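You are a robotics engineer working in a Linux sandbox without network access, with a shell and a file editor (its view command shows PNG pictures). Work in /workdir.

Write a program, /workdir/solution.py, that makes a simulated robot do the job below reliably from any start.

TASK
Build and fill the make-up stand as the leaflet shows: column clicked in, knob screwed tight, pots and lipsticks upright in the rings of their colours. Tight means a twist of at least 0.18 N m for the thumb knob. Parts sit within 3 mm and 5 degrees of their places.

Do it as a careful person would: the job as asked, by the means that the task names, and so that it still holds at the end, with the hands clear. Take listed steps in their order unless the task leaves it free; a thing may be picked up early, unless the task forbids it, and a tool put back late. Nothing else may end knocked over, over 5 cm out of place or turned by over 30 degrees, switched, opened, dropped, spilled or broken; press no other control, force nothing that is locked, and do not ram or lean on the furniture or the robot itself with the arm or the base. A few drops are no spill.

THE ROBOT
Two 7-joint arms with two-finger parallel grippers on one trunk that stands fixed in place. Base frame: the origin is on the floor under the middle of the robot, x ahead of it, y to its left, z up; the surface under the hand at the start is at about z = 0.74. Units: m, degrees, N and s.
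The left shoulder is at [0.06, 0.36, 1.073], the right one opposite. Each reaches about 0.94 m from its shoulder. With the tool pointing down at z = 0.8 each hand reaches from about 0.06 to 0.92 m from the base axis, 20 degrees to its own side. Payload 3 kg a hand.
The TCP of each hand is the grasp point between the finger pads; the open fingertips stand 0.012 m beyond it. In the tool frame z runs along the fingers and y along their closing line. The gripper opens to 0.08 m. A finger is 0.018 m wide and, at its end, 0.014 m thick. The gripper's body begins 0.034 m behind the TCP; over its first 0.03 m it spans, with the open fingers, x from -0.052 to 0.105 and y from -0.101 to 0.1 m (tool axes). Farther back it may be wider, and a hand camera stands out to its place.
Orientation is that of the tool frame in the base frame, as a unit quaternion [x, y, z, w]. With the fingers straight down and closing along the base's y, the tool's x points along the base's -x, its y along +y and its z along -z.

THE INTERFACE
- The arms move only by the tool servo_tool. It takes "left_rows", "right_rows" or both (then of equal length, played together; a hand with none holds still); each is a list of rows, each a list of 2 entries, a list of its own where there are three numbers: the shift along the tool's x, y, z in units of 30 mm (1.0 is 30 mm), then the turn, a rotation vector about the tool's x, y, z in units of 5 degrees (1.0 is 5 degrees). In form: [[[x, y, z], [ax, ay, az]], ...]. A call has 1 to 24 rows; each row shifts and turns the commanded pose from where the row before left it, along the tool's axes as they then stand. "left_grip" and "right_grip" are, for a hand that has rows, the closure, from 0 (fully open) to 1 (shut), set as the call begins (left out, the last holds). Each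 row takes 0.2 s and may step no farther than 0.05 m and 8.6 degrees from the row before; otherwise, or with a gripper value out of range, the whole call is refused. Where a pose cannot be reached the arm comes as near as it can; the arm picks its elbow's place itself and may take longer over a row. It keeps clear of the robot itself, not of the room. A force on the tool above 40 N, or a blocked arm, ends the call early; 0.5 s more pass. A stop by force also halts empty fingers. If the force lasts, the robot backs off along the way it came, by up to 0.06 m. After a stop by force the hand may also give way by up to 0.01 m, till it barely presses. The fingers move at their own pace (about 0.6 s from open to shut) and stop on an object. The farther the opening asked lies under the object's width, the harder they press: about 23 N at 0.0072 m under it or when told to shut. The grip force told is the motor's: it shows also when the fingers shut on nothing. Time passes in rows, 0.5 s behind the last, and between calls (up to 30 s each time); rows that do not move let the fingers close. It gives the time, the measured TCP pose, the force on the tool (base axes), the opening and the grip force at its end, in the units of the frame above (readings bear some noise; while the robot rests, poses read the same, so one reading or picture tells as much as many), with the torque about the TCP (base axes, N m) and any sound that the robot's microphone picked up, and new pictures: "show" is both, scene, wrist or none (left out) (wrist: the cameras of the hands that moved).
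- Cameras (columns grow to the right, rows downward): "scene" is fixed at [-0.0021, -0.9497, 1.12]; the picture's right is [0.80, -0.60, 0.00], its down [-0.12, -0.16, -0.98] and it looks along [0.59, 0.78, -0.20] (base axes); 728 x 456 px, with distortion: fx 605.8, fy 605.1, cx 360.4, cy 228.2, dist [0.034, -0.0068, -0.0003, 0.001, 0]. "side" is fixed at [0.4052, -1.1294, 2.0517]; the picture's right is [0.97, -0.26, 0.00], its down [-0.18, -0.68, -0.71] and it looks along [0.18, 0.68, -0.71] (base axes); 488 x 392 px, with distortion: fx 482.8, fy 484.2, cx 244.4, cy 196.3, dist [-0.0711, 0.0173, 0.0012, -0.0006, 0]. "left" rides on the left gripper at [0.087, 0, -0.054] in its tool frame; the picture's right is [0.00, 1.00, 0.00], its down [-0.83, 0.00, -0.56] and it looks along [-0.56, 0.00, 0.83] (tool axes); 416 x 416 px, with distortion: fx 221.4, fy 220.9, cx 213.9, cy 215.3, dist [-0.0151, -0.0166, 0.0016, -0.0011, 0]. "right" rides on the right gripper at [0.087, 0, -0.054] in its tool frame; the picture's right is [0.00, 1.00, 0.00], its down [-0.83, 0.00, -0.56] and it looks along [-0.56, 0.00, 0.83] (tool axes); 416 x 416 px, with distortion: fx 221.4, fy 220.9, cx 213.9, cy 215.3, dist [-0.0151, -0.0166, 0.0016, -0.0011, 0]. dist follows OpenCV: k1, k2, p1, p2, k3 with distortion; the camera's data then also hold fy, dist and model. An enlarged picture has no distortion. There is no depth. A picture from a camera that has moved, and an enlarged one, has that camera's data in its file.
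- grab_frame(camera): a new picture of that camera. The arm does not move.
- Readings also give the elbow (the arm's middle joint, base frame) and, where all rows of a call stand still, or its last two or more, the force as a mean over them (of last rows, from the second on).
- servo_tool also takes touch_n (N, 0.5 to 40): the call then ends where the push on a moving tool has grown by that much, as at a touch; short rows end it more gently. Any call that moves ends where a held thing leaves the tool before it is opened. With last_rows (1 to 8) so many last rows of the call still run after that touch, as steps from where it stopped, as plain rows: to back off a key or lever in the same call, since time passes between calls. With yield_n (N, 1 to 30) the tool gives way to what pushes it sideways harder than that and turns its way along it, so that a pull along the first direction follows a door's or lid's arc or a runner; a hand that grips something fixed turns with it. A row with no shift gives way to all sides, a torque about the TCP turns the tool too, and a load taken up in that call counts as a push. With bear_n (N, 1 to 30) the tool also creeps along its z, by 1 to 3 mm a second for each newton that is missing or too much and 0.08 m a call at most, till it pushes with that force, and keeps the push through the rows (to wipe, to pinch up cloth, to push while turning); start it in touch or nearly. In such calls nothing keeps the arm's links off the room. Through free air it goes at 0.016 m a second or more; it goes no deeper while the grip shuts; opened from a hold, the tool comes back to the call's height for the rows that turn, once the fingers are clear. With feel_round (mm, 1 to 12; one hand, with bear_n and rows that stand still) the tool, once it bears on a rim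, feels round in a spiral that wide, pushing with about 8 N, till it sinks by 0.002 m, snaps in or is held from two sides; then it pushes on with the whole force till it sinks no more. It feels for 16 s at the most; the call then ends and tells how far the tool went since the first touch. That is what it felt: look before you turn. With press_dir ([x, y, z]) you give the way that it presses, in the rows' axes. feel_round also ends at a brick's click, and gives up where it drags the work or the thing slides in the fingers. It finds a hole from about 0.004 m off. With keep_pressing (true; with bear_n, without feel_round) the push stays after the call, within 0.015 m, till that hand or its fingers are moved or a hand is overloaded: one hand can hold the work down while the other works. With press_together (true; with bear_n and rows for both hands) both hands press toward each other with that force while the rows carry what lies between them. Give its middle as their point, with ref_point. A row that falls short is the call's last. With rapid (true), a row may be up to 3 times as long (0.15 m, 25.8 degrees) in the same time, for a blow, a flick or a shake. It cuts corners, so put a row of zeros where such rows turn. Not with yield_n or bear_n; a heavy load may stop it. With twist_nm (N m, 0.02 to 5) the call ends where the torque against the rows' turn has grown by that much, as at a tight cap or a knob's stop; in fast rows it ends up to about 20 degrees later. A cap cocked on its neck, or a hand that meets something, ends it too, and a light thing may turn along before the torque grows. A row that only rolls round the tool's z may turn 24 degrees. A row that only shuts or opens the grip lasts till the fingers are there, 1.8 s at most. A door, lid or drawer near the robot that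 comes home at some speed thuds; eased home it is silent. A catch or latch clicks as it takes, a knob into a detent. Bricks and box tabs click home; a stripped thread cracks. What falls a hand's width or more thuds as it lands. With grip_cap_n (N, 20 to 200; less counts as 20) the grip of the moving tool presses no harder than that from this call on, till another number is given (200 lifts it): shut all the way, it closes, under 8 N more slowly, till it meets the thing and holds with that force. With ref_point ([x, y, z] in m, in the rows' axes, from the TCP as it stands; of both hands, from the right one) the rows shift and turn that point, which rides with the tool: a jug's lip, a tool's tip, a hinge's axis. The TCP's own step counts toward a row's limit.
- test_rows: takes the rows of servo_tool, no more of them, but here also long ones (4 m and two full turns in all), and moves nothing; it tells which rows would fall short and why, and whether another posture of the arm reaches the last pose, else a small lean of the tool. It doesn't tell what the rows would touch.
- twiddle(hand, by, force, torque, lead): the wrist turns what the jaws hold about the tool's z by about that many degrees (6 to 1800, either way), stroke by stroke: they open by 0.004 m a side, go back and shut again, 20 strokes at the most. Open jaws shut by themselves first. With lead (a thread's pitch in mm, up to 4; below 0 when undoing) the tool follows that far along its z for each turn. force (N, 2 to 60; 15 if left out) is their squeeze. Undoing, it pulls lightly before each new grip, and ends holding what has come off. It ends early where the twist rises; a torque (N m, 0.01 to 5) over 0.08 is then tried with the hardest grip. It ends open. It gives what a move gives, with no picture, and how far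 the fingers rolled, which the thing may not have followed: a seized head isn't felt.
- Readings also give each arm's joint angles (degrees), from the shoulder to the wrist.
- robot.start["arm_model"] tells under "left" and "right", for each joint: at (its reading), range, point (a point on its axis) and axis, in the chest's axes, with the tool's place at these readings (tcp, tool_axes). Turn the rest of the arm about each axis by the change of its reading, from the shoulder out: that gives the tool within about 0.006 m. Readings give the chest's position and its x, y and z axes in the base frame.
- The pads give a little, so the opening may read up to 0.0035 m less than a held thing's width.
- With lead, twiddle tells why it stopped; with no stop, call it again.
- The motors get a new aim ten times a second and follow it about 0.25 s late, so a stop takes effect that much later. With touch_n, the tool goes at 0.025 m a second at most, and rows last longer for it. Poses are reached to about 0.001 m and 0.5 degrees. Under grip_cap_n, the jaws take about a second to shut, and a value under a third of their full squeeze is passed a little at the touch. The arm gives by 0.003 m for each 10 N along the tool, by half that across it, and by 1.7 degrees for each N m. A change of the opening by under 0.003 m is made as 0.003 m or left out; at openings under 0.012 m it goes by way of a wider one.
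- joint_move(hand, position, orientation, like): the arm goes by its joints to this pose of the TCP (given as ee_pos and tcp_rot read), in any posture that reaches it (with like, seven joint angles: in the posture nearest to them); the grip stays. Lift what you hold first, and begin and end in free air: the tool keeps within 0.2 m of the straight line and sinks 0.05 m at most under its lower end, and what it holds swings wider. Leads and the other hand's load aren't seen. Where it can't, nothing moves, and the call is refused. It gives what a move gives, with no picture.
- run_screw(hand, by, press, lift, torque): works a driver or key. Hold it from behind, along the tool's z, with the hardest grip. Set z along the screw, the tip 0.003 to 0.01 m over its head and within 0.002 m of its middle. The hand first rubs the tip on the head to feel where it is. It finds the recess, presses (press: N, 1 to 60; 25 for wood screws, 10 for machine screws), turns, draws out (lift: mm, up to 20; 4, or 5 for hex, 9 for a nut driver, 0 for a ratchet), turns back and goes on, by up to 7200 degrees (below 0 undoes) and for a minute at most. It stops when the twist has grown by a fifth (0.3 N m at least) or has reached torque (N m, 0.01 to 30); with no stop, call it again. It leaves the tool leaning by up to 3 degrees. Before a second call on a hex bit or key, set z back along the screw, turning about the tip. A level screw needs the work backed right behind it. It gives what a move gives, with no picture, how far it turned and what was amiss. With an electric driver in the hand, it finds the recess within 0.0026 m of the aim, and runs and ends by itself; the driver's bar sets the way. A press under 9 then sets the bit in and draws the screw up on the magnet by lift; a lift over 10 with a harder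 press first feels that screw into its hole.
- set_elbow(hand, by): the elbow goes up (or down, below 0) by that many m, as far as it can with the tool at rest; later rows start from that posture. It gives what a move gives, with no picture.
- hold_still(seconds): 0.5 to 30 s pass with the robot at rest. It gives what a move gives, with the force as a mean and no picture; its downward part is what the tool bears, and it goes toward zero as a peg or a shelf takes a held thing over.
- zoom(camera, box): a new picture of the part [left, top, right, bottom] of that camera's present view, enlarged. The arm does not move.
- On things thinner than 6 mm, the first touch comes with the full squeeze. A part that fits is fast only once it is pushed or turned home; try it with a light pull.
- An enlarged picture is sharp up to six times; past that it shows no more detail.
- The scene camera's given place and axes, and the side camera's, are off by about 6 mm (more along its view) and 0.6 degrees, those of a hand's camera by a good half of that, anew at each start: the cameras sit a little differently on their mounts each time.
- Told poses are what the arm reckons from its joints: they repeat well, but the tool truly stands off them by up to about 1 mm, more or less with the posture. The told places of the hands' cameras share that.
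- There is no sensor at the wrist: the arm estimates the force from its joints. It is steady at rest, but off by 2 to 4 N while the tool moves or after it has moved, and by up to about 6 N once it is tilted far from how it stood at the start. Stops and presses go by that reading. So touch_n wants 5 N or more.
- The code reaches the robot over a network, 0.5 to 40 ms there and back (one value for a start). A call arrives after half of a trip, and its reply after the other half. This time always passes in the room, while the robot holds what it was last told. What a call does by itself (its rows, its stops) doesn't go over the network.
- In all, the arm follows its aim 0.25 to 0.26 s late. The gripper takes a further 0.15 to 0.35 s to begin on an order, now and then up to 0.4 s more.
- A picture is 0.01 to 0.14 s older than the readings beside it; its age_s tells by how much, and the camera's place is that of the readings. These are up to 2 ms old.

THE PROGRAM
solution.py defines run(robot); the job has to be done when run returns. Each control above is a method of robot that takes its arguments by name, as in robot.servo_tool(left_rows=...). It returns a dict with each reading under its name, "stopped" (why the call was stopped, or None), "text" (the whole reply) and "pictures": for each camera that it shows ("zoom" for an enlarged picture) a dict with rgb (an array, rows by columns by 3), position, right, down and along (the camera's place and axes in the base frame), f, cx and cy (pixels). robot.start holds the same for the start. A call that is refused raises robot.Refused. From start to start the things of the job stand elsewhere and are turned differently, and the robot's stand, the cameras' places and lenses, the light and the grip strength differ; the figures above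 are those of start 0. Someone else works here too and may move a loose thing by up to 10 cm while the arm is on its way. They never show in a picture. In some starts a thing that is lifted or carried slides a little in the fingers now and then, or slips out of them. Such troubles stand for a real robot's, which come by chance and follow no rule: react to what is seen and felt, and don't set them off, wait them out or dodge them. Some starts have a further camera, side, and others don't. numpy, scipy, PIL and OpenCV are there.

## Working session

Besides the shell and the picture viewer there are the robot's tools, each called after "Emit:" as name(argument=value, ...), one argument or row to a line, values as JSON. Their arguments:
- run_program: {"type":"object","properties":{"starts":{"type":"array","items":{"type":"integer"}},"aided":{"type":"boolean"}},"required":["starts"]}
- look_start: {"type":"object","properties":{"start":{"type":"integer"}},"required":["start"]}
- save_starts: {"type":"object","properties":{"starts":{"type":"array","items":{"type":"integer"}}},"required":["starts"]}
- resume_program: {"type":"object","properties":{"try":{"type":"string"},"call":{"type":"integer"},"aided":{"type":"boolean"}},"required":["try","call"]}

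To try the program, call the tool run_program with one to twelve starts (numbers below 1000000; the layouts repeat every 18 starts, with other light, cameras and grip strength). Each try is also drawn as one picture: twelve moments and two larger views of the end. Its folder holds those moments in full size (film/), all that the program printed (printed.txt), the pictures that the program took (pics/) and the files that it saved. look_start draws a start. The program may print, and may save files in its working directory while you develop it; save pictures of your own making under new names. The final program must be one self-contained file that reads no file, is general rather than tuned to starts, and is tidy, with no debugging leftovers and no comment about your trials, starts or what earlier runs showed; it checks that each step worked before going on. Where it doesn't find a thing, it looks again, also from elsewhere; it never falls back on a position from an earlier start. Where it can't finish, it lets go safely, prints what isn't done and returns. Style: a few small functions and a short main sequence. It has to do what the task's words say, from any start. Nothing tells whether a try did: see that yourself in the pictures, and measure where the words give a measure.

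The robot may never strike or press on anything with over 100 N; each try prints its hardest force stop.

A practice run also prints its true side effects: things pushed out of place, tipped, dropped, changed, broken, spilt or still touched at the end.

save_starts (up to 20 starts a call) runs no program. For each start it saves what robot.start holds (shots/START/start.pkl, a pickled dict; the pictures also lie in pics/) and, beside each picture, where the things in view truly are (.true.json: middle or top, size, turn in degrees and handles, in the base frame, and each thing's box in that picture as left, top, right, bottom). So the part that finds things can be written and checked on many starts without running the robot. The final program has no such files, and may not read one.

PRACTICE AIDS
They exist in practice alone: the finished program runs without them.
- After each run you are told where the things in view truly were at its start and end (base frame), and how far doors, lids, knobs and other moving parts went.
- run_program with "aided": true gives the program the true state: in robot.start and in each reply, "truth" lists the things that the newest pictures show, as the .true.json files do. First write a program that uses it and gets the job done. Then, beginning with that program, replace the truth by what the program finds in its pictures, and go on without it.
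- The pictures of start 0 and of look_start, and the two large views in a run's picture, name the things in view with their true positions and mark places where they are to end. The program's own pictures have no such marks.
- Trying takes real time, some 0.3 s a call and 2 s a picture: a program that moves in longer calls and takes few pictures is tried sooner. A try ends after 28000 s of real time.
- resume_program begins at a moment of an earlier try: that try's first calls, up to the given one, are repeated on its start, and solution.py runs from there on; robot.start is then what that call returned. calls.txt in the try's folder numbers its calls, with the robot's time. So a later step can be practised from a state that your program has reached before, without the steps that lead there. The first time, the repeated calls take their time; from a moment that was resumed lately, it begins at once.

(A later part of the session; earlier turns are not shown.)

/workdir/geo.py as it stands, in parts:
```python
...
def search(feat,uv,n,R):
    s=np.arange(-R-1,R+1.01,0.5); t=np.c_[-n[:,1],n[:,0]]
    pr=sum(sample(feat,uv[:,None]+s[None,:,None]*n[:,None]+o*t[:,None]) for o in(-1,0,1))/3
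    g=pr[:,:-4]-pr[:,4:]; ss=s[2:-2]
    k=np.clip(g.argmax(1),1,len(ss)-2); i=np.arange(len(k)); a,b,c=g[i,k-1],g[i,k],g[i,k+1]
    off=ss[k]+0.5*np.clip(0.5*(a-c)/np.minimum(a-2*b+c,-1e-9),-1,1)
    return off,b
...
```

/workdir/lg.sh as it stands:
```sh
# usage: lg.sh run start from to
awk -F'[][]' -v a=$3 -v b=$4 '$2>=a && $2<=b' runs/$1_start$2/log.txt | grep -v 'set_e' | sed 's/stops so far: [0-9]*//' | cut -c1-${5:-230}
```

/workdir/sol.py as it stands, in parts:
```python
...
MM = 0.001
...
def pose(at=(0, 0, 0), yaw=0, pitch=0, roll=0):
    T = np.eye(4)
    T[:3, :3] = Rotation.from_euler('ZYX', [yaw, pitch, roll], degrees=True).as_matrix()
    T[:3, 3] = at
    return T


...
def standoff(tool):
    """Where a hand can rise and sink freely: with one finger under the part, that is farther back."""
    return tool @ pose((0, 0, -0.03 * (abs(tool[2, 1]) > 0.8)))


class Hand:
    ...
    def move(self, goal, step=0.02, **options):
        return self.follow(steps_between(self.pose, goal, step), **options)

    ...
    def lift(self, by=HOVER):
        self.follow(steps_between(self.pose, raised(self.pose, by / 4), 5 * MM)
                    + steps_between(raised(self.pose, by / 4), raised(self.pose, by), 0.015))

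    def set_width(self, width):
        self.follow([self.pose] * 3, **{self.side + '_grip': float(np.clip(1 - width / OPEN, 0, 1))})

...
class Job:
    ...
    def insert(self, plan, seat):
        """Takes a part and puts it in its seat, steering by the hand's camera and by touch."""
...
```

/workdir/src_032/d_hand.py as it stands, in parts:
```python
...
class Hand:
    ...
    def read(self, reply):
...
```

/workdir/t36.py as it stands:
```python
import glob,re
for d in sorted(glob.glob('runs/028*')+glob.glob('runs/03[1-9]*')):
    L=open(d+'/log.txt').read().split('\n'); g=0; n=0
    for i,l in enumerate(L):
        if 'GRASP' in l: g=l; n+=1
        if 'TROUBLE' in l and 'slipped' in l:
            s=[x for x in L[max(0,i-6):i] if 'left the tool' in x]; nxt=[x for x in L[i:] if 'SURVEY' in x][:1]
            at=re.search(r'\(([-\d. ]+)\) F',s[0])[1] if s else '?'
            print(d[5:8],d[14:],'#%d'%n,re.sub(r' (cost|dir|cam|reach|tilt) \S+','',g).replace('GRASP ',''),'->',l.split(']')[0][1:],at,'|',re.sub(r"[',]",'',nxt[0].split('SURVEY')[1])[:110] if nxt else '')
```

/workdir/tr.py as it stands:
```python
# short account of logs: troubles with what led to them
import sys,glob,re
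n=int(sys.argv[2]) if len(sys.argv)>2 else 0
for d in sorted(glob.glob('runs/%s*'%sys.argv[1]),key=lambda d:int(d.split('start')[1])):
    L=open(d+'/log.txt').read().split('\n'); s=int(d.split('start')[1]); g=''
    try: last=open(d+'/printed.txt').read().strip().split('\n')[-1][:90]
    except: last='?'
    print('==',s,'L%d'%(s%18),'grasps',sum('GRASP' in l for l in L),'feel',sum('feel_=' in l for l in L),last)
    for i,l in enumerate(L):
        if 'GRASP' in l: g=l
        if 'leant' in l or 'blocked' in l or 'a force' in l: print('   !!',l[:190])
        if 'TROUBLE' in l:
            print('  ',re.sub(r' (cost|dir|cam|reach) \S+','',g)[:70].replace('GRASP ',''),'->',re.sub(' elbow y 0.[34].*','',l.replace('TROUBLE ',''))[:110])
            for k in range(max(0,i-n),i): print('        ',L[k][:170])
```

```bash
cd /workdir; python3 tr.py 033 | cut -c1-200 | uniq; python3 t36.py | grep ^033 | cut -c1-230
```

```text
== 253 L1 grasps 20 feel 1 The stand is built and filled.
== 254 L2 grasps 22 feel 3 The stand is built and filled.
   [347] knob left tilt 0 at (797.3 347.5 773.0) -> [392] the knob does not get tight
   [548] orange lipstick right tilt 15 at (686.6 -175.3 797.0) -> [556] the orange lipstick has slipped out of the fingers
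== 255 L3 grasps 21 feel 2 The stand is built and filled.
   [383] deck left tilt 0 at (765.3 443.5 772.1) -> [392] the deck has slipped out of the fingers
== 256 L4 grasps 20 feel 1 The stand is built and filled.
   [307] divider left tilt 15 at (639.3 377.5 802.9) -> [315] something is in the way to the divider
== 259 L7 grasps 22 feel 0 Not done: divider, deck, knob, red lipstick, purple lipstick, orange lipstick, red lipstic
   [43] column left tilt 25 at (889.9 154.5 768.0) -> [52] something is in the way to the column
   [174] pink pot right tilt 0 at (802.9 -356.4 776.0) -> [184] the pink pot has slipped out of the fingers
   [321] divider left tilt 15 at (686.9 467.5 803.0) -> [339] the divider has shifted in the fingers
   [403] divider left tilt 15 at (697.8 411.2 810.0) -> [413] the divider has slipped out of the fingers
   [455] divider left tilt 90 at (524.0 210.0 742.0) -> [460] the left hand did not get there
   [507] divider right tilt 24 at (496.1 207.0 797.8) -> [519] the fingers missed the divider
   [593] divider right tilt 90 at (523.0 207.2 742.0) -> [628] the divider is not to be seen
   [593] divider right tilt 90 at (523.0 207.2 742.0) -> [661] the divider is out of reach
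   [593] divider right tilt 90 at (523.0 207.2 742.0) -> [711] the divider is not to be seen
   [593] divider right tilt 90 at (523.0 207.2 742.0) -> [735] the divider is out of reach
   [593] divider right tilt 90 at (523.0 207.2 742.0) -> [783] the divider is not to be seen
   [593] divider right tilt 90 at (523.0 207.2 742.0) -> [809] the divider is out of reach
   [833] divider left tilt 0 at (680.8 508.7 803.0) -> [840] the fingers missed the divider
   [833] divider left tilt 0 at (680.8 508.7 803.0) -> [891] the divider is not to be seen
   [833] divider left tilt 0 at (680.8 508.7 803.0) -> [939] the divider is not to be seen
== 261 L9 grasps 7 feel 0 Not done: green pot, divider, divider, divider, divider, deck, knob, red lipstick, purple 
   [280] column left tilt 45 at (845.8 206.7 759.2) -> [308] the column cannot be taken as its seat needs
   [416] green pot left tilt 30 at (831.6 7.8 774.4) -> [430] the fingers missed the green pot elbow y 0.501
   [416] green pot left tilt 30 at (831.6 7.8 774.4) -> [459] the green pot is out of reach elbow y 0.501
   [416] green pot left tilt 30 at (831.6 7.8 774.4) -> [483] the green pot is out of reach elbow y 0.501
   [416] green pot left tilt 30 at (831.6 7.8 774.4) -> [507] the green pot is out of reach elbow y 0.501
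   [416] green pot left tilt 30 at (831.6 7.8 774.4) -> [537] the green pot is out of reach elbow y 0.501
   [416] green pot left tilt 30 at (831.6 7.8 774.4) -> [561] the green pot is out of reach elbow y 0.501
   [416] green pot left tilt 30 at (831.6 7.8 774.4) -> [585] the green pot is out of reach elbow y 0.501
   [416] green pot left tilt 30 at (831.6 7.8 774.4) -> [613] the green pot is out of reach elbow y 0.501
   [416] green pot left tilt 30 at (831.6 7.8 774.4) -> [637] the green pot is out of reach elbow y 0.501
== 262 L10 grasps 20 feel 2 The stand is built and filled.
   [184] pink pot right tilt 30 at (918.4 -340.3 774.3) -> [211] the green pot is out of reach
   [184] pink pot right tilt 30 at (918.4 -340.3 774.3) -> [248] the green pot is out of reach
   [184] pink pot right tilt 30 at (918.4 -340.3 774.3) -> [296] the green pot is out of reach
   [184] pink pot right tilt 30 at (918.4 -340.3 774.3) -> [322] the green pot is out of reach
   [184] pink pot right tilt 30 at (918.4 -340.3 774.3) -> [370] the green pot is out of reach
   [184] pink pot right tilt 30 at (918.4 -340.3 774.3) -> [396] the green pot is out of reach
== 263 L11 grasps 20 feel 0 The stand is built and filled.
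== 264 L12 grasps 23 feel 3 Not done: purple lipstick.
   [477] purple lipstick right tilt 0 at (585.0 -392.4 790.0) -> [489] the purple lipstick has slipped out of the fingers
   [596] purple lipstick right tilt 15 at (820.0 -80.0 800.0) -> [601] the purple lipstick is not where it was
   [596] purple lipstick right tilt 15 at (820.0 -80.0 800.0) -> [638] the purple lipstick is out of reach
   [596] purple lipstick right tilt 15 at (820.0 -80.0 800.0) -> [662] the purple lipstick is out of reach
   [596] purple lipstick right tilt 15 at (820.0 -80.0 800.0) -> [686] the purple lipstick is out of reach
   [596] purple lipstick right tilt 15 at (820.0 -80.0 800.0) -> [714] the purple lipstick is out of reach
   [596] purple lipstick right tilt 15 at (820.0 -80.0 800.0) -> [738] the purple lipstick is out of reach
   [596] purple lipstick right tilt 15 at (820.0 -80.0 800.0) -> [762] the purple lipstick is out of reach
   [596] purple lipstick right tilt 15 at (820.0 -80.0 800.0) -> [788] the purple lipstick is out of reach
   [596] purple lipstick right tilt 15 at (820.0 -80.0 800.0) -> [814] the purple lipstick is out of reach
== 265 L13 grasps 20 feel 0 The stand is built and filled.Traceback (most recent call last):
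  File "/workdir/t36.py", line 3, in <module>
    L=open(d+'/log.txt').read().split('\n'); g=0; n=0
      ~~~~^^^^^^^^^^^^^^
FileNotFoundError: [Errno 2] No such file or directory: 'runs/032_start252/log.txt'
```

```bash
cd /workdir; sed -i "s/glob.glob('runs\/028\*')+glob.glob('runs\/03\[1-9\]\*')/glob.glob('runs\/03[3-9]*\/log.txt')/; s/open(d+'\/log.txt')/open(d)/; s/d\[14:\]/d[14:17]/" t36.py; python3 t36.py | cut -c1-230; sh lg.sh 033 264 477 640 200 | grep -v "survey seat"; echo; sh lg.sh 033 259 321 600 200 | grep -v "survey seat"
```

```text
033 254 #20 [548] orange lipstick right at (686.6 -175.3 797.0) -> 556 687.4 -175.1 859.8 |  5 loose 15 filled; down: []
033 255 #13 [383] deck left at (765.3 443.5 772.1) -> 392 767.2 444.9 810.8 |  11 loose 9 filled; down: []
033 259 #7 [174] pink pot right at (802.9 -356.4 776.0) -> 184 731.2 -160.1 869.4 |  18 loose 2 filled; down: []
033 259 #14 [403] divider left at (697.8 411.2 810.0) -> 413 730.3 180.4 902.9 |  13 loose 7 filled; down: [(divider (689.1 480.3 761.5)) (divider (720.2 129.6 742.1))]
033 264 #18 [477] purple lipstick right at (585.0 -392.4 790.0) -> 489 725.8 -278.0 888.9 |  6 loose 14 filled; down: [(purple lipstick (642.6 -283.3 757.0))]
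[477] fit deck m0.68 (-0.2 0.1 -0.1) (-0.0 0.0 -0.1) at (636.8 -9.6 844.7) 
[477] seat lipstick m0.78 (-1.1 -0.9 0.0) (-1.3 1.4 0.0) at (608.4 30.2 850.9) 
[477] GRASP purple lipstick right cost 0.0 tilt 0 dir -9 cam 180 reach 0.445 at (585.0 -392.4 790.0)
[480]    joint r  (608.8 31.7 992.2) F (-1.9 -1.5 -1.9) w31.5   [33.8, 25.9, 1.8, 94.4, -0.3, 59.5, -103.0]
[483] fit lipstick m0.68 (2.0 0.8 0.0) (0.0 0.0 0.0) at (587.0 -391.6 740.0) 
[486] lower 0.3 (-0.1 -0.0) Fz -0
[489]    servo r  (725.8 -278.0 888.9) F (-2.1 -1.4 -1.1) w0.0 the held thing left the tool 
[489] TROUBLE the purple lipstick has slipped out of the fingers elbow y 0.385
[510]    joint r  (450.0 -459.6 1079.6) F (-1.3 -1.1 -0.7) w79.4   [-13.7, -26.0, -0.6, 143.9, -0.3, 61.9, -14.2]
[520] SURVEY 6 loose 14 filled; down: [('purple lipstick', '(642.6 -283.3 757.0)')]
[520] GRASP orange lipstick right cost 1.0 tilt 0 dir -131 cam -180 reach 0.557 at (696.8 -282.0 807.0)
[524] fit lipstick m0.70 (2.4 1.5 0.0) (-0.0 0.0 0.0) at (699.3 -280.5 747.1) 
[527] lower 0.1 (0.3 0.1) Fz -1
[532] fit deck m0.70 (3.0 -0.4 0.6) (-0.0 0.0 0.1) at (636.9 -9.0 844.4) 
[536] held lipstick m0.59 (0.4 -0.2 -0.8) (0.5 0.4 -0.0)  
[537] fit deck m0.70 (0.1 -0.1 -0.0) (-0.0 0.0 -0.1) at (637.0 -9.1 844.4) 
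[541] lower 12.0 (-0.6 0.9) Fz -3
[542]    servo r bear_=8 feel_=4 (690.3 -14.2 908.5) F (1.4 2.5 6.8) w19.2  the right tool went since the first touch: [0.0052, -0.0088, -0.001]
[543] lower -1.2 (0.0 0.1) Fz 12
[547] fit deck m0.51 (7.7 -10.8 0.3) (-0.0 0.0 3.1) at (644.8 -19.9 844.7) #1 (m0 0.16)
[547] seat lipstick m0.82 (-0.3 0.2 0.0) (-0.0 -0.3 -0.0) at (693.1 -13.8 850.8) 
[547] GRASP orange lipstick right cost 3.0 tilt 15 dir -180 cam 180 reach 0.577 at (659.6 -265.4 807.0)
[550]    joint r  (689.2 -14.7 991.1) F (-1.5 -0.3 -2.3) w31.1   [27.0, 34.9, 2.3, 79.9, -1.1, 65.8, -124.0]
[553] fit lipstick m0.71 (2.2 1.6 0.0) (0.0 -0.0 0.0) at (661.8 -263.8 747.1) 
[556] lower -0.7 (-0.0 -0.0) Fz 0
[562] fit deck m0.58 (-0.1 0.7 0.4) (-0.0 0.0 -0.0) at (644.7 -19.2 845.1) 
[566] held lipstick m0.25 (-0.1 -0.2 -1.5) (0.3 -0.0 0.1)  
[567] fit deck m0.57 (-0.0 -0.4 0.0) (-0.0 0.0 0.0) at (644.6 -19.6 845.1) 
[571] lower -0.6 (-0.9 0.2) Fz 1
[575] fit deck m0.56 (-0.1 0.3 0.3) (-0.0 0.0 0.0) at (644.5 -19.3 845.4) 
[575] seat lipstick m0.73 (0.3 -0.4 0.0) (-0.3 -0.3 0.0) at (596.1 -25.6 851.3) 
[575] GRASP purple lipstick right cost 16.3 tilt 50 dir -2 cam -2 reach 0.467 at (613.7 -282.2 772.5)
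[578] fit lipstick m0.77 (3.1 -9.6 0.1) (-0.0 -0.0 -11.1) at (681.7 -294.3 757.1) 
[578] GRASP purple lipstick right cost 16.3 tilt 50 dir -13 cam -13 reach 0.469 at (618.5 -279.3 772.6)
[581]    joint r  (612.6 -282.5 994.4) F (-1.4 -1.6 -0.7) w31.1   [-83.7, 40.4, 90.9, 139.4, -119.4, 36.8, -83.5]
[583] fit lipstick m0.93 (-0.3 -0.3 0.0) (-0.0 -0.0 0.0) at (681.4 -294.5 757.1) 
[586] lower 0.6 (-0.3 0.6) Fz 0
[591] held lipstick m0.92 (-0.4 0.1 1.3) (-0.3 -0.1 0.2)  
[593] lower -0.7 (1.1 0.8) Fz 1
[596] GRASP purple lipstick right cost 3.0 tilt 15 dir 45 cam -135 reach 0.683 at (820.0 -80.0 800.0)
[599]    joint r  (816.7 -96.0 1012.2) F (-1.7 -1.9 -0.2) w31.8   [6.1, 41.9, 10.9, 74.1, 36.5, 50.0, -82.7]
[601] failed lipstick m0.01 (-35.9 0.2 10.0) (-58.1 75.8 -58.2) at (784.1 -79.8 750.0) #4 (m0 0.01)
[601] TROUBLE the purple lipstick is not where it was elbow y 0.385
[609]    joint r  (606.7 -299.9 1036.0) F (-1.5 0.4 -2.3) w44.1   [27.4, -0.4, -21.4, 126.1, 1.7, 48.2, -13.9]
[618]    joint l  (660.2 110.5 1050.1) F (-0.5 -1.0 0.1) w79.8   [22.5, 18.6, 0.1, 96.7, -0.2, 64.5, 22.7]
[626]    joint r  (449.6 -459.5 1080.0) F (-2.0 -1.1 -0.9) w80.1   [-13.9, -26.0, -0.4, 143.8, -0.2, 62.1, -14.3]
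[633]    joint r  (660.4 -10.1 1050.3) F (-1.8 -0.8 -2.0) w80.1   [30.4, 27.4, -0.3, 83.3, 0.3, 69.3, 30.1]
[638] SURVEY 4 loose 16 filled; down: [('purple lipstick', '(1003.3 188.1 750.0)')]
[638] NUDGE purple lipstick
[638] TROUBLE the purple lipstick is out of reach elbow y 0.385

[321] fit base m0.67 (-0.1 0.0 -0.3) (-0.0 -0.0 -0.0) at (647.2 1.4 758.7) 
[321] seat divider m0.75 (0.5 0.6 0.0) (0.7 -0.8 0.0) at (675.1 46.3 758.9) 
[321] GRASP divider left cost 1.2 tilt 15 dir 9 cam -171 reach 0.506 at (686.9 467.5 803.0)
[324]    joint l  (673.8 44.2 994.4) F (-2.1 -0.2 0.9) w16.0   [19.0, 30.7, 5.4, 86.8, 14.7, 65.9, -104.2]
[327] fit divider m0.85 (-0.2 0.6 0.0) (-0.0 0.0 0.2) at (686.7 468.1 747.0) 
[330] lower 0.3 (-0.4 -0.4) Fz 0
[335] fit base m0.81 (-2.0 -0.3 -0.7) (-0.0 0.0 -0.1) at (645.3 1.1 758.0) 
[339] failed divider m0.25 (2.1 0.4 7.5) (0.2 0.0 0.3)  #2 (m0 0.14)
[339] TROUBLE the divider has shifted in the fingers elbow y 0.386
[343] lower 27.5 (0.8 0.7) Fz -0
[359]    joint l  (641.4 429.8 1054.2) F (0.8 -0.4 -0.6) w79.8   [-1.3, 7.4, -5.8, 111.7, 0.7, 61.1, -7.4]
[363]    joint r  (450.9 -460.3 1080.1) F (0.2 2.0 -0.3) w79.9   [-13.3, -25.6, -1.0, 143.5, -0.4, 62.2, -14.3]
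[370]    joint r  (621.4 -50.1 1051.1) F (0.6 0.1 -2.1) w79.9   [29.6, 16.9, -0.9, 98.9, 0.8, 64.0, 28.8]
[375] SURVEY 14 loose 6 filled; down: [('divider', '(688.5 482.5 761.1)')]
[375] GRASP divider left cost 2.7 tilt 15 dir 10 cam -170 reach 0.531 at (715.6 291.1 809.9)
[379] fit divider m0.39 (-0.4 1.2 0.0) (-0.0 -0.0 -2.6) at (715.3 292.3 746.9) 
[382] lower 0.8 (0.1 -0.5) Fz -2
[386] fit base m0.86 (0.1 0.6 -1.6) (-0.0 0.0 -0.0) at (645.1 0.9 758.5) 
[390] held divider m0.53 (-0.2 -0.0 1.6) (-0.3 -0.0 -0.1)  
[391] fit base m0.83 (0.3 -0.2 -0.2) (-0.0 0.0 0.0) at (645.4 0.7 758.3) 
[399] lower 0.6 (-0.1 0.4) Fz 1
[403] fit base m0.79 (0.2 -0.3 0.0) (-0.0 0.0 0.0) at (645.6 0.4 758.4) 
[403] seat divider m0.87 (0.3 0.2 0.0) (-0.0 -0.1 -0.0) at (601.7 28.0 758.4) 
[403] GRASP divider left cost 3.6 tilt 15 dir 8 cam -172 reach 0.509 at (697.8 411.2 810.0)
[407] fit divider m0.77 (-0.4 -4.1 0.0) (-0.0 -0.0 1.1) at (697.4 407.1 747.0) 
[410] lower -0.4 (-1.0 0.2) Fz -0
[413]    servo l  (730.3 180.4 902.9) F (0.8 0.5 0.2) w0.0 the held thing left the tool heard: thud
[413] TROUBLE the divider has slipped out of the fingers elbow y 0.390
[439] SURVEY 13 loose 7 filled; down: [('divider', '(689.1 480.3 761.5)'), ('divider', '(720.2 129.6 742.1)')]
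[439] GRASP divider left cost 18.3 tilt 14 dir -78 cam -177 reach 0.565 at (688.6 483.0 772.7)
[443] fit divider m0.74 (1.4 1.6 -0.1) (-0.0 0.0 0.2) at (689.2 515.9 753.3) 
[446] lower -2.2 (0.1 0.1) Fz 0
[452] lower -0.9 (0.9 -1.3) Fz 0
[455] GRASP divider left cost 8.9 tilt 90 dir 0 cam 90 reach 0.388 at (524.0 210.0 742.0)
[459]    joint l  (519.1 209.7 1050.8) F (0.4 -1.9 -2.1) w16.0   [-41.5, -31.5, 56.5, 162.0, -27.2, -17.4, -36.9]
[460] TROUBLE the left hand did not get there elbow y 0.414
[465]    joint l  (509.1 209.7 1068.5) F (1.1 -2.3 -0.7) w79.9   [-48.9, -40.6, 71.3, 167.1, -3.6, -32.7, -46.0]
[468]    joint l  (596.1 152.7 1058.6) F (-0.8 1.1 0.4) w79.9   [14.8, 3.4, 13.5, 119.1, -34.6, 57.2, 8.5]
[488] SURVEY 13 loose 7 filled; down: [('divider', '(550.2 207.9 742.0)'), ('divider', '(720.5 129.7 742.1)')]
[488] GRASP divider right cost 22.4 tilt 0 dir -93 cam -90 reach 0.672 at (550.2 207.9 753.5)
[492] fit divider m0.69 (1.6 1.3 0.1) (0.0 -0.0 -0.0) at (586.8 209.4 742.0) 
[495] lower -1.2 (0.3 0.5) Fz 1
[500] lower -1.5 (0.5 0.8) Fz 0
[501]    servo r right=0.0 (526.5 220.8 752.0) F (0.0 1.3 -0.1) w79.8  heard: thud
[503] GRASP divider right cost 13.3 tilt 90 dir 10 cam -80 reach 0.623 at (499.0 227.2 742.0)
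[507] fit divider m0.47 (19.7 -32.9 3.2) (-28.5 -104.3 12.3) at (511.9 196.1 745.2) #48 (m0 0.04)
[507] GRASP divider right cost 6.2 tilt 24 dir 36 cam -91 reach 0.572 at (496.1 207.0 797.8)
[510]    joint r  (470.2 222.6 1081.9) F (-1.8 2.1 0.4) w16.4   [127.0, 61.0, -82.6, 109.3, -72.7, 20.4, 48.8]
[513]    joint r  (484.8 213.9 1044.4) F (-0.2 2.5 -1.7) w16.4   [98.8, 26.6, -48.0, 109.0, -42.1, 21.8, 4.0]
[515] fit divider m0.48 (21.3 -8.5 0.0) (2.1 -0.2 7.0) at (533.3 187.6 745.2) #45 (m0 0.02)
[518] lower -0.1 (0.2 0.1) Fz -1
[519] TROUBLE the fingers missed the divider elbow y 0.414
[527]    joint r  (479.0 -175.1 1001.5) F (0.1 1.4 0.0) w12.0   [31.1, -13.8, -6.3, 147.7, -11.9, 37.2, -6.8]
[536]    joint l  (618.7 69.0 1050.4) F (-0.8 1.9 1.5) w79.9   [29.2, 15.0, -1.8, 101.9, 0.4, 62.9, 27.0]
[544]    joint r  (449.2 -460.0 1080.7) F (-1.2 0.3 -2.5) w79.9   [-13.6, -26.1, -0.8, 143.8, -0.3, 62.1, -14.1]
[551]    joint r  (619.5 -48.9 1051.1) F (2.3 1.6 -2.7) w79.9   [31.1, 16.8, -2.3, 99.2, 1.0, 63.8, 28.4]
[578] SURVEY 12 loose 7 filled; down: [('divider', '(719.9 129.3 742.2)')]
[578] GRASP divider left cost 22.2 tilt 0 dir 162 cam 31 reach 0.621 at (719.9 129.3 753.7)
[582] fit divider m0.48 (0.7 -0.5 -0.1) (0.0 -0.0 -0.1) at (702.8 158.9 742.1) 
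[585] lower -1.2 (-0.0 -0.3) Fz -0
[590] lower -1.3 (-0.2 -0.2) Fz 3
[593] GRASP divider right cost 13.3 tilt 90 dir 10 cam -80 reach 0.618 at (523.0 207.2 742.0)
[600]    joint r  (481.4 23.5 1080.4) F (1.5 3.3 -0.6) w15.5   [10.3, 0.4, 46.4, 128.9, -79.9, 62.8, 33.0]
```

```bash
cd /workdir; sh lg.sh 033 261 28 460 190 | grep -v "survey seat" | grep "GRASP\|NUDGE\|TROUBLE\|SURVEY\|fit column"; echo;  sh lg.sh 033 254 347 420 260 | grep -v "survey seat"; echo; sh lg.sh 033 255 383 400 260 | grep -v "survey seat"; grep -n "40 N\|force" runs/033_start255/log.txt | cut -c1-260 | head -5
```

```text
[37] NUDGE column
[44] fit column m0.40 (-2.1 -0.4 -0.0) (-0.0 0.0 2.5) at (922.7 460.5 757.0) 
[71] SURVEY 20 loose 0 filled; down: [('column', '(913.3 402.2 757.0)')]
[71] NUDGE column
[76] fit column m0.46 (0.3 -0.6 -0.0) (-0.0 0.0 2.1) at (894.8 456.4 757.0) 
[105] SURVEY 20 loose 0 filled; down: [('column', '(925.4 407.0 757.0)')]
[105] NUDGE column
[110] fit column m0.45 (0.2 -0.8 -0.0) (-0.0 0.0 1.7) at (907.0 461.2 757.0) 
[141] SURVEY 20 loose 0 filled; down: [('column', '(907.9 405.0 757.0)')]
[141] NUDGE column
[146] fit column m0.45 (0.3 -0.6 -0.1) (-0.0 0.0 1.8) at (888.9 459.1 757.0) 
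[175] SURVEY 20 loose 0 filled; down: [('column', '(899.0 401.6 765.3)')]
[175] NUDGE column
[179] fit column m0.59 (5.9 3.3 -0.2) (-0.0 -0.0 0.9) at (886.2 459.8 764.5) 
[205] SURVEY 20 loose 0 filled; down: [('column', '(901.6 405.5 757.0)')]
[205] NUDGE column
[212] fit column m0.37 (2.5 -0.6 0.0) (0.0 -0.0 -1.8) at (887.0 460.3 757.0) 
[241] SURVEY 20 loose 0 filled; down: [('column', '(892.7 412.0 757.0)')]
[241] GRASP column left cost 16.9 tilt 25 dir 63 cam 63 reach 0.715 at (888.4 422.3 767.9)
[245] fit column m0.50 (-0.2 0.2 -0.1) (-0.0 0.0 1.8) at (884.7 469.6 756.9) 
[280] SURVEY 20 loose 0 filled; down: [('column', '(866.5 214.5 757.0)')]
[280] GRASP column left cost 2.0 tilt 45 dir 20 cam 20 reach 0.662 at (845.8 206.7 759.2)
[285] fit column m0.59 (2.5 1.2 0.1) (0.0 -0.0 -0.3) at (923.4 235.9 757.1) 
[308] TROUBLE the column cannot be taken as its seat needs elbow y 0.413
[336] SURVEY 19 loose 1 filled; down: []
[336] GRASP pink pot left cost 4.0 tilt 30 dir -15 cam 165 reach 0.557 at (570.2 -75.2 774.3)
[362] GRASP green pot right cost 4.0 tilt 30 dir 45 cam -135 reach 0.579 at (740.5 -177.4 781.3)
[389] GRASP pink pot right cost 4.9 tilt 0 dir -54 cam -135 reach 0.698 at (830.4 -235.6 776.0)
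[416] GRASP green pot left cost 5.9 tilt 30 dir -60 cam 120 reach 0.703 at (831.6 7.8 774.4)
[430] TROUBLE the fingers missed the green pot elbow y 0.501
[459] SURVEY 16 loose 4 filled; down: []
[459] NUDGE green pot
[459] TROUBLE the green pot is out of reach elbow y 0.501

[347] GRASP knob left cost 0.0 tilt 0 dir -48 cam -150 reach 0.656 at (797.3 347.5 773.0)
[351] fit knob m0.64 (1.6 -0.4 0.0) (-0.0 0.0 -0.0) at (798.8 347.2 747.0) 
[354] lower 0.3 (-0.2 0.2) Fz 0
[360] fit deck m0.70 (4.9 -0.6 -2.2) (0.0 0.0 -0.2) at (652.9 11.2 844.1) 
[364] held knob m0.72 (-0.2 0.2 14.3) (-1.0 0.3 0.0)  #3 (m0 0.33)
[365] fit deck m0.62 (0.2 -0.0 -0.4) (0.0 0.0 0.1) at (653.1 11.1 843.7) 
[369] lower 8.0 (-0.1 0.1) Fz 2
[370]    twidd l by=1080 force=20 torqu=0.25 lead=1.25 (650.2 10.6 919.1) F (1.3 1.4 0.5) w44.6  fingers rolled: 970.0 strokes: 6
[371]    twidd l by=1080 force=20 torqu=0.25 lead=1.25 (649.4 10.0 922.2) F (-0.8 1.3 0.3) w0.0 the grip shut on nothing fingers rolled: 491.0 strokes: 4
[392] TROUBLE the knob does not get tight elbow y 0.499
[400]    joint l  (649.6 10.2 1003.4) F (0.8 1.5 0.6) w79.6   [28.3, 27.2, 3.4, 90.7, -3.7, 61.7, -182.3]
[408]    joint l  (619.7 70.6 1049.7) F (-0.9 0.3 -0.3) w79.6   [29.6, 15.1, -2.4, 101.8, 0.2, 62.9, 27.0]

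[383] fit base m0.82 (0.3 0.1 0.2) (-0.0 0.0 -0.1) at (645.4 9.9 758.5) 
[383] seat divider m0.69 (-0.3 -0.7 0.0) (-1.0 0.5 0.0) at (689.7 -17.4 758.7) 
[383] GRASP deck left cost 0.0 tilt 0 dir 48 cam 88 reach 0.629 at (765.3 443.5 772.1)
[387] fit deck m0.82 (1.3 1.0 0.1) (-0.0 -0.0 -0.1) at (766.6 444.5 747.2) 
[390] lower 0.6 (0.7 0.6) Fz 1
[392]    servo l  (767.2 444.9 810.8) F (-0.1 -0.2 0.5) w0.0 the held thing left the tool 
[392] TROUBLE the deck has slipped out of the fingers elbow y 0.446
16:[84]    servo l touch=7 (618.3 172.6 769.0) F (-0.6 -0.4 1.9) w33.7 the force on the tool passed its limit at 40 N (the readings are from after the stop) 
139:[466]    twidd l by=1080 force=20 torqu=0.25 lead=1.25 (646.4 9.2 903.4) F (-0.8 0.1 0.5) w44.9  fingers rolled: 1020.0 strokes: 7
140:[467]    twidd l by=1080 force=20 torqu=0.25 lead=1.25 (646.2 9.2 900.7) F (-2.0 -1.1 -0.1) w44.9  fingers rolled: 900.0 strokes: 6
141:[468]    twidd l by=1080 force=20 torqu=0.25 lead=1.25 (646.3 8.8 900.3) F (-0.9 -0.8 0.6) w45.6 the twist at the wrist rose to the torque asked for fingers rolled: 235.0 strokes: 4
```

```bash
cd /workdir; ls runs/033_start264/fit_59* runs/033_start264/fit_60* runs/033_start264/film; sed -n '586,602p' runs/033_start264/calls.txt; cat mont.py; python3 mont.py v/a1.png 4 0.5 runs/033_start264/fit_583*.jpg runs/033_start264/fit_591*.jpg runs/033_start264/fit_601*.jpg runs/033_start264/film/08*.png runs/033_start261/fit_044*.jpg runs/033_start261/fit_110*.jpg runs/033_start261/fit_179*.jpg runs/033_start261/fit_245*.jpg; grep -c NUDGE runs/0[23]*/log.txt | grep -v ':0'
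```

```text
runs/033_start264/fit_591_lipstick.jpg
runs/033_start264/fit_591_lipstick.pkl
runs/033_start264/fit_601_lipstick.jpg
runs/033_start264/fit_601_lipstick.pkl

runs/033_start264/film:
00_0s.png
01_66s.png
02_117s.png
03_150s.png
04_250s.png
05_352s.png
06_485s.png
07_670s.png
08_1014s.png
09_1187s.png
10_1387s.png
11_1538s.png
586 1182.8 s servo_tool
587 1184.3 s servo_tool
588 1186.7 s servo_tool
589 1190.0 s servo_tool
590 1193.6 s servo_tool
591 1193.6 s zoom
592 1195.1 s servo_tool
593 1198.8 s servo_tool
594 1200.4 s servo_tool
595 1201.1 s servo_tool
596 1203.4 s servo_tool
597 1205.0 s servo_tool
598 1206.4 s servo_tool
599 1208.9 s joint_move
600 1212.2 s servo_tool
601 1212.2 s zoom
602 1213.7 s servo_tool
import sys,glob
from PIL import Image, ImageDraw
# usage: mont.py out cols [scale] files...
out=sys.argv[1]; cols=int(sys.argv[2]); sc=float(sys.argv[3]); fs=sys.argv[4:]
ims=[Image.open(f).convert('RGB') for f in fs]
ims=[i.resize((int(i.width*sc),int(i.height*sc)),Image.LANCZOS) for i in ims]
w=max(i.width for i in ims); h=max(i.height for i in ims)
W=Image.new('RGB',(w*cols,h*((len(ims)+cols-1)//cols)))
for k,i in enumerate(ims):
    ImageDraw.Draw(i).text((3,3),fs[k].split('/')[-1][:-4],fill=(255,255,0))
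    W.paste(i,((k%cols)*w,(k//cols)*h))
W.save(out)
runs/020_start127/log.txt:6
runs/020_start129/log.txt:1
runs/020_start132/log.txt:11
runs/020_start135/log.txt:4
runs/023_start145/log.txt:1
runs/023_start148/log.txt:19
runs/023_start152/log.txt:1
runs/023_start161/log.txt:19
runs/026_start163/log.txt:1
runs/026_start165/log.txt:2
runs/026_start168/log.txt:1
runs/026_start171/log.txt:1
runs/026_start175/log.txt:1
runs/027_start181/log.txt:3
runs/027_start183/log.txt:2
runs/027_start186/log.txt:3
runs/027_start189/log.txt:3
runs/027_start193/log.txt:1
runs/027_start195/log.txt:8
runs/028_start204/log.txt:2
runs/028_start206/log.txt:1
runs/028_start215/log.txt:44
runs/031_start235/log.txt:1
runs/031_start237/log.txt:2
runs/031_start240/log.txt:1
runs/031_start241/log.txt:5
runs/031_start243/log.txt:4
runs/033_start253/log.txt:2
runs/033_start255/log.txt:1
runs/033_start259/log.txt:3
runs/033_start261/log.txt:14
runs/033_start262/log.txt:6
runs/033_start264/log.txt:8
runs/033_start265/log.txt:1
```

View /workdir/v/a1.png

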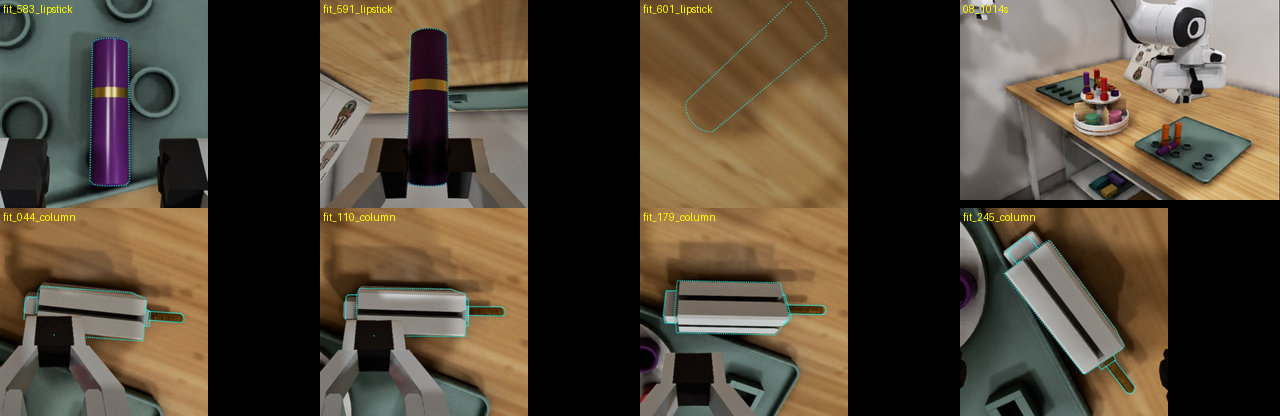

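```bash
cd /workdir; cat > solution.py <<'EOF'
import sys; sys.path.insert(0,'/workdir')
from sol import *
def run(robot):
    h=Hand(robot,'right',None)
    def show(tag):
        r=robot.grab_frame(camera='right'); robot.grab_frame(camera='scene')
        print(tag,np.round(h.pose[:3,3]*1000,1),np.round(h.pose[:3,2],2),np.round(h.pose[:3,0],2),round(h.width*1000,1),[(t.get('centre') or t) for t in r.get('truth',[]) if 'purple' in t['name']])
    show('start')
    h.set_width(h.width+0.012); show('opened')
    h.move(standoff(h.pose),5*MM); show('standoff')
    h.lift(); show('lifted')
    robot.hold_still(seconds=3); show('waited')
EOF
```

```text
(no output)
```

Emit:
resume_program(
  try="033_start264",
  call=593,
  aided=true,
)

```text
start 264: the program ran to its end; ended at 1207 s after 14 calls; force stops 0; side effects: none; picture: runs/034_start264/film.png
truly, at the start (base frame, m): stand base middle [0.72, -0.04, 0.759], turned 66.0 degrees; pink balm pot middle [0.58, -0.252, 0.758], turned 69.0 degrees; green balm pot middle [0.936, -0.197, 0.758], turned 148.0 degrees; pink balm pot middle [0.801, -0.376, 0.765], turned 70.0 degrees; green balm pot middle [0.574, -0.326, 0.758], turned 72.0 degrees; bamboo divider middle [0.681, 0.411, 0.782], turned 3.0 degrees; bamboo divider middle [0.684, 0.353, 0.782], turned 3.0 degrees; bamboo divider middle [0.687, 0.295, 0.782], turned 3.0 degrees; bamboo divider middle [0.69, 0.238, 0.782], turned 3.0 degrees; upper deck middle [0.819, 0.38, 0.762], turned -87.0 degrees; red-cased lipstick middle [0.729, -0.318, 0.783], turned 151.0 degrees; purple-cased lipstick middle [0.65, -0.24, 0.783], turned -90.0 degrees; orange-cased lipstick middle [0.699, -0.28, 0.783], turned 5.0 degrees;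 red-cased lipstick middle [0.746, -0.357, 0.783], turned -56.0 degrees; purple-cased lipstick middle [0.587, -0.391, 0.776], turned -131.0 degrees; orange-cased lipstick middle [0.662, -0.275, 0.783], turned 10.0 degrees
truly, at the end (base frame, m): stand base middle [0.643, -0.019, 0.759], turned 67.0 degrees; pink balm pot middle [0.664, -0.071, 0.776], turned -134.0 degrees; green balm pot middle [0.696, 0.003, 0.776], turned -38.0 degrees; pink balm pot middle [0.621, 0.034, 0.776], turned 137.0 degrees; green balm pot middle [0.59, -0.041, 0.776], turned 139.0 degrees; bamboo divider middle [0.596, 0.001, 0.793], turned -23.0 degrees; bamboo divider middle [0.663, 0.028, 0.793], turned -113.0 degrees; bamboo divider middle [0.69, -0.038, 0.793], turned -23.0 degrees; bamboo divider middle [0.623, -0.067, 0.793], turned 67.0 degrees; upper deck middle [0.643, -0.019, 0.858], turned -113.0 degrees; red-cased lipstick middle [0.624, -0.065, 0.886], turned 120.0 degrees; purple-cased lipstick middle [0.614, 0.02, 0.886], turned -39.0 degrees; orange-cased lipstick middle [0.692, -0.014, 0.886], turned 165.0 degrees; red-cased lipstick middle [0.662, 0.026, 0.886], turned -64.0 degrees; purple-cased lipstick middle [1.005, 0.19, 0.75], turned 2.0 degrees; orange-cased lipstick middle [0.595, -0.025, 0.886], turned -162.0 degrees
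start [816.9 -95.3 805.2] [ 0.17  0.62 -0.77] [-0.19 -0.74 -0.64] 0.0 [[0.614, 0.02, 0.886], [0.908, 0.051, 0.75]]
opened [817.  -95.4 805.3] [ 0.17  0.62 -0.77] [-0.19 -0.74 -0.64] 11.9 [[0.614, 0.02, 0.886], [1.005, 0.19, 0.75]]
standoff [817.  -95.4 805.3] [ 0.17  0.62 -0.77] [-0.19 -0.74 -0.64] 11.9 [[0.614, 0.02, 0.886], [1.005, 0.19, 0.75]]
lifted [816.7 -95.5 885.9] [ 0.17  0.62 -0.77] [-0.19 -0.74 -0.64] 11.9 [[0.614, 0.02, 0.886], [1.005, 0.19, 0.75]]
waited [816.7 -95.5 885.9] [ 0.17  0.62 -0.77] [-0.19 -0.74 -0.64] 11.9 [[0.614, 0.02, 0.886], [1.005, 0.19, 0.75]]
```

```bash
cd /workdir; python3 - <<'EOF'
import glob,re
for f in sorted(glob.glob('runs/02[3-9]*/log.txt')+glob.glob('runs/03*/log.txt')):
    L=open(f).read().split('\n')
    for i,l in enumerate(L):
        m=re.search(r'GRASP (\w+ lipstick|\w+ pot|knob) (\w+) cost (\S+) tilt (\d+).* at \((.*)\)',l)
        if m and (float(m[3])>5 and 'lipstick' in m[1] or float(m[3])>11):
            nxt=[x for x in L[i+1:] if 'GRASP' in x or 'TROUBLE' in x][:1]
            mid=[x.split(']')[1].split('(')[0].strip() for x in L[i+1:i+8] if 'held' in x or 'lower' in x][:3]
            print(f[5:17],m[1][:8],m[2][0],'c',m[3],'t',m[4],m[5],'->',re.sub(r' (dir|cam|reach|elbow y) \S+','',nxt[0].split('] ')[1])[:62] if nxt else '')
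EOF
```

```text
023_start145 green po r c 20.0 t 36 912.0 -125.5 774.1 -> GRASP green pot right cost 3.9 tilt 0 at (700.0 -420.0 769.0)
023_start146 green po r c 14.0 t 30 923.3 -204.2 777.8 -> GRASP divider left cost 1.2 tilt 15 at (702.7 338.1 803.1)
023_start152 green po r c 13.0 t 30 924.6 -208.9 777.8 -> GRASP pink pot right cost 7.1 tilt 36 at (915.6 -354.6 764.0)
023_start155 green po r c 15.2 t 40 921.0 -169.5 776.9 -> GRASP green pot left cost 3.9 tilt 0 at (640.0 260.0 769.0)
023_start161 green po r c 14.3 t 40 893.6 -62.7 773.9 -> TROUBLE something is in the way to the green pot
027_start181 green po r c 20.4 t 36 913.7 -125.7 774.1 -> GRASP green pot left cost 3.9 tilt 0 at (680.0 200.0 769.0)
027_start183 green po r c 15.0 t 40 917.8 -143.9 773.9 -> TROUBLE the green pot has slipped out of the fingers
027_start186 knob l c 24.0 t 20 767.0 223.3 771.4 -> GRASP knob left cost 13.4 tilt 38 at (846.7 115.2 762.9)
027_start186 knob l c 13.4 t 38 846.7 115.2 762.9 -> TROUBLE the left hand did not get there
027_start186 knob l c 12.7 t 30 856.9 117.4 766.0 -> TROUBLE the knob is not where it was
027_start186 knob l c 12.7 t 15 855.3 119.5 766.0 -> TROUBLE the knob is not where it was
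027_start186 knob l c 13.0 t 36 856.5 117.5 766.0 -> TROUBLE the knob is not where it was
027_start186 knob l c 13.3 t 43 855.0 118.9 766.3 -> TROUBLE the knob is not where it was
027_start186 knob l c 16.4 t 40 856.8 117.4 766.0 -> TROUBLE the knob is not where it was
027_start188 green po r c 12.2 t 30 923.7 -207.9 774.4 -> GRASP divider left cost 1.2 tilt 15 at (648.0 334.0 803.0)
027_start193 green po r c 13.9 t 40 917.6 -240.3 773.9 -> GRASP green pot right cost 3.9 tilt 0 at (700.0 -420.0 769.0)
027_start193 orange l r c 6.1 t 47 617.2 -157.1 769.1 -> GRASP orange lipstick left cost 6.9 tilt 54 at (581.4 -167.8 7
027_start193 orange l l c 6.9 t 54 581.4 -167.8 765.0 -> GRASP orange lipstick right cost 1.7 tilt 15 at (620.0 -260.0 
027_start195 green po r c 17.9 t 40 922.0 -149.8 776.9 -> GRASP green pot left cost 3.9 tilt 0 at (640.0 200.0 769.0)
027_start195 knob l c 12.0 t 0 720.3 380.7 773.0 -> TROUBLE the knob is out of y 0.409
027_start195 knob l c 15.0 t 0 720.4 380.0 773.0 -> TROUBLE the knob is out of y 0.409
027_start195 knob l c 18.0 t 0 719.5 380.8 773.0 -> TROUBLE the knob is out of y 0.409
027_start195 knob l c 21.0 t 0 720.4 380.4 773.0 -> TROUBLE the knob is out of y 0.409
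027_start195 knob l c 24.0 t 0 720.0 379.9 773.0 -> TROUBLE the knob is out of y 0.409
028_start200 green po r c 14.3 t 30 923.9 -205.2 777.8 -> GRASP pink pot right cost 17.0 tilt 25 at (898.6 -278.0 766.0)
028_start200 pink pot r c 17.0 t 25 898.6 -278.0 766.0 -> GRASP pink pot right cost 4.5 tilt 30 at (898.4 -275.9 769.1)
028_start200 knob l c 11.6 t 30 759.6 268.0 760.2 -> GRASP knob left cost 3.0 tilt 0 at (680.0 200.0 766.0)
028_start203 red lips r c 23.4 t 0 781.5 -197.1 763.1 -> GRASP red lipstick right cost 13.8 tilt 50 at (677.8 -461.4 76
028_start203 red lips r c 13.8 t 50 677.8 -461.4 765.5 -> GRASP red lipstick right cost 1.8 tilt 15 at (660.0 -460.0 790
028_start203 red lips r c 14.9 t 44 677.4 -306.8 772.5 -> GRASP red lipstick right cost 1.8 tilt 15 at (660.0 -460.0 790
028_start206 green po r c 14.1 t 30 924.6 -209.1 777.8 -> GRASP divider left cost 1.2 tilt 15 at (642.3 392.3 803.1)
028_start209 pink pot r c 11.9 t 30 927.6 -248.3 774.3 -> GRASP green pot right cost 15.7 tilt 40 at (921.2 -166.2 776.9
028_start209 green po r c 15.7 t 40 921.2 -166.2 776.9 -> GRASP green pot left cost 3.9 tilt 0 at (620.0 260.0 769.0)
028_start212 red lips r c 7.1 t 30 921.9 -212.4 807.6 -> 
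028_start215 pink pot r c 18.9 t 32 895.5 -305.9 766.0 -> GRASP pink pot right cost 4.0 tilt 30 at (892.0 -301.7 774.4)
028_start215 green po r c 13.4 t 40 890.9 -61.6 773.9 -> GRASP green pot left cost 3.9 tilt 0 at (640.0 200.0 769.0)
028_start215 purple l r c 19.9 t 46 672.3 -133.4 772.0 -> GRASP purple lipstick right cost 1.7 tilt 15 at (660.0 -420.0 
028_start218 pink pot r c 14.1 t 30 924.7 -285.8 777.8 -> GRASP green pot right cost 12.7 tilt 40 at (925.3 -204.4 773.9
028_start218 green po r c 12.7 t 40 925.3 -204.4 773.9 -> GRASP green pot right cost 4.0 tilt 0 at (640.0 -420.0 769.0)
028_start218 knob l c 11.9 t 30 742.0 196.3 760.2 -> GRASP knob left cost 3.0 tilt 0 at (620.0 200.0 766.0)
028_start227 green po r c 16.0 t 40 921.8 -168.3 776.9 -> GRASP green pot left cost 4.1 tilt 30 at (622.4 260.6 774.3)
031_start230 red lips r c 7.2 t 30 922.2 -211.4 807.6 -> GRASP red lipstick right cost 26.4 tilt 45 at (559.7 11.9 758.
031_start230 red lips r c 26.4 t 45 559.7 11.9 758.5 -> GRASP red lipstick right cost 13.8 tilt 44 at (772.7 -310.1 76
031_start230 red lips r c 13.8 t 44 772.7 -310.1 765.5 -> GRASP red lipstick left cost 1.8 tilt 15 at (620.0 300.0 790.0
031_start235 green po r c 20.5 t 40 913.0 -126.9 773.9 -> TROUBLE something is in the way to the green pot
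031_start235 green po r c 20.3 t 36 913.3 -127.5 774.1 -> GRASP green pot right cost 4.1 tilt 0 at (700.0 -420.0 769.0)
031_start237 green po r c 13.8 t 45 916.8 -143.3 770.3 -> GRASP green pot right cost 3.9 tilt 0 at (660.0 -420.0 769.0)
031_start243 red lips r c 22.7 t 0 647.8 -201.3 763.0 -> TROUBLE something is in the way to the red lipstick
031_start243 red lips r c 22.7 t 0 664.2 -186.5 763.0 -> TROUBLE something is in the way to the red lipstick
031_start243 red lips r c 25.7 t 0 647.8 -201.3 763.0 -> TROUBLE something is in the way to the red lipstick
031_start243 red lips r c 25.7 t 0 664.1 -186.4 763.0 -> TROUBLE something is in the way to the red lipstick
031_start243 red lips r c 27.7 t 20 646.2 -202.7 762.6 -> TROUBLE something is in the way to the red lipstick
031_start243 red lips r c 27.7 t 20 649.5 -200.1 762.6 -> GRASP red lipstick right cost 13.8 tilt 50 at (652.7 -370.1 76
031_start243 red lips r c 13.8 t 50 652.7 -370.1 765.5 -> GRASP red lipstick right cost 1.8 tilt 15 at (660.0 -380.0 790
031_start244 green po r c 17.6 t 40 926.9 -170.0 777.0 -> GRASP green pot right cost 4.0 tilt 30 at (837.8 -41.2 774.3)
031_start246 green po r c 16.6 t 45 931.8 -198.0 773.6 -> GRASP green pot right cost 3.9 tilt 0 at (640.0 -500.0 769.0)
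031_start251 pink pot r c 17.1 t 32 892.8 -305.6 766.0 -> GRASP pink pot right cost 4.0 tilt 30 at (892.1 -303.5 774.4)
031_start251 green po r c 13.1 t 40 890.2 -62.1 773.9 -> TROUBLE the green pot has slipped out of the fingers
031_start251 green po r c 12.8 t 45 886.0 -51.7 773.6 -> GRASP green pot right cost 3.9 tilt 0 at (660.0 -420.0 769.0)
033_start253 green po r c 20.1 t 40 912.4 -129.6 776.9 -> GRASP green pot right cost 4.1 tilt 0 at (680.0 -420.0 769.0)
033_start254 pink pot r c 14.2 t 30 925.9 -285.0 777.8 -> GRASP green pot right cost 14.2 tilt 36 at (926.6 -203.3 774.1
033_start254 green po r c 14.2 t 36 926.6 -203.3 774.1 -> GRASP green pot left cost 3.9 tilt 0 at (640.0 200.0 769.0)
033_start255 green po r c 14.9 t 40 919.7 -145.0 773.8 -> GRASP green pot right cost 3.9 tilt 0 at (680.0 -420.0 769.0)
033_start262 green po r c 24.0 t 40 916.6 -166.0 769.1 -> GRASP green pot right cost 3.9 tilt 0 at (780.0 -480.0 769.0)
033_start263 green po r c 16.6 t 36 920.6 -169.6 777.3 -> GRASP green pot left cost 3.9 tilt 0 at (640.0 260.0 769.0)
033_start264 green po r c 16.5 t 40 932.1 -198.9 773.8 -> GRASP green pot right cost 3.9 tilt 0 at (640.0 -500.0 769.0)
033_start264 purple l r c 16.3 t 50 613.7 -282.2 772.5 -> GRASP purple lipstick right cost 16.3 tilt 50 at (618.5 -279.3
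033_start264 purple l r c 16.3 t 50 618.5 -279.3 772.6 -> GRASP purple lipstick right cost 3.0 tilt 15 at (820.0 -80.0 8
033_start265 green po r c 14.8 t 36 915.9 -239.8 774.1 -> GRASP green pot right cost 3.9 tilt 0 at (680.0 -420.0 769.0)
```

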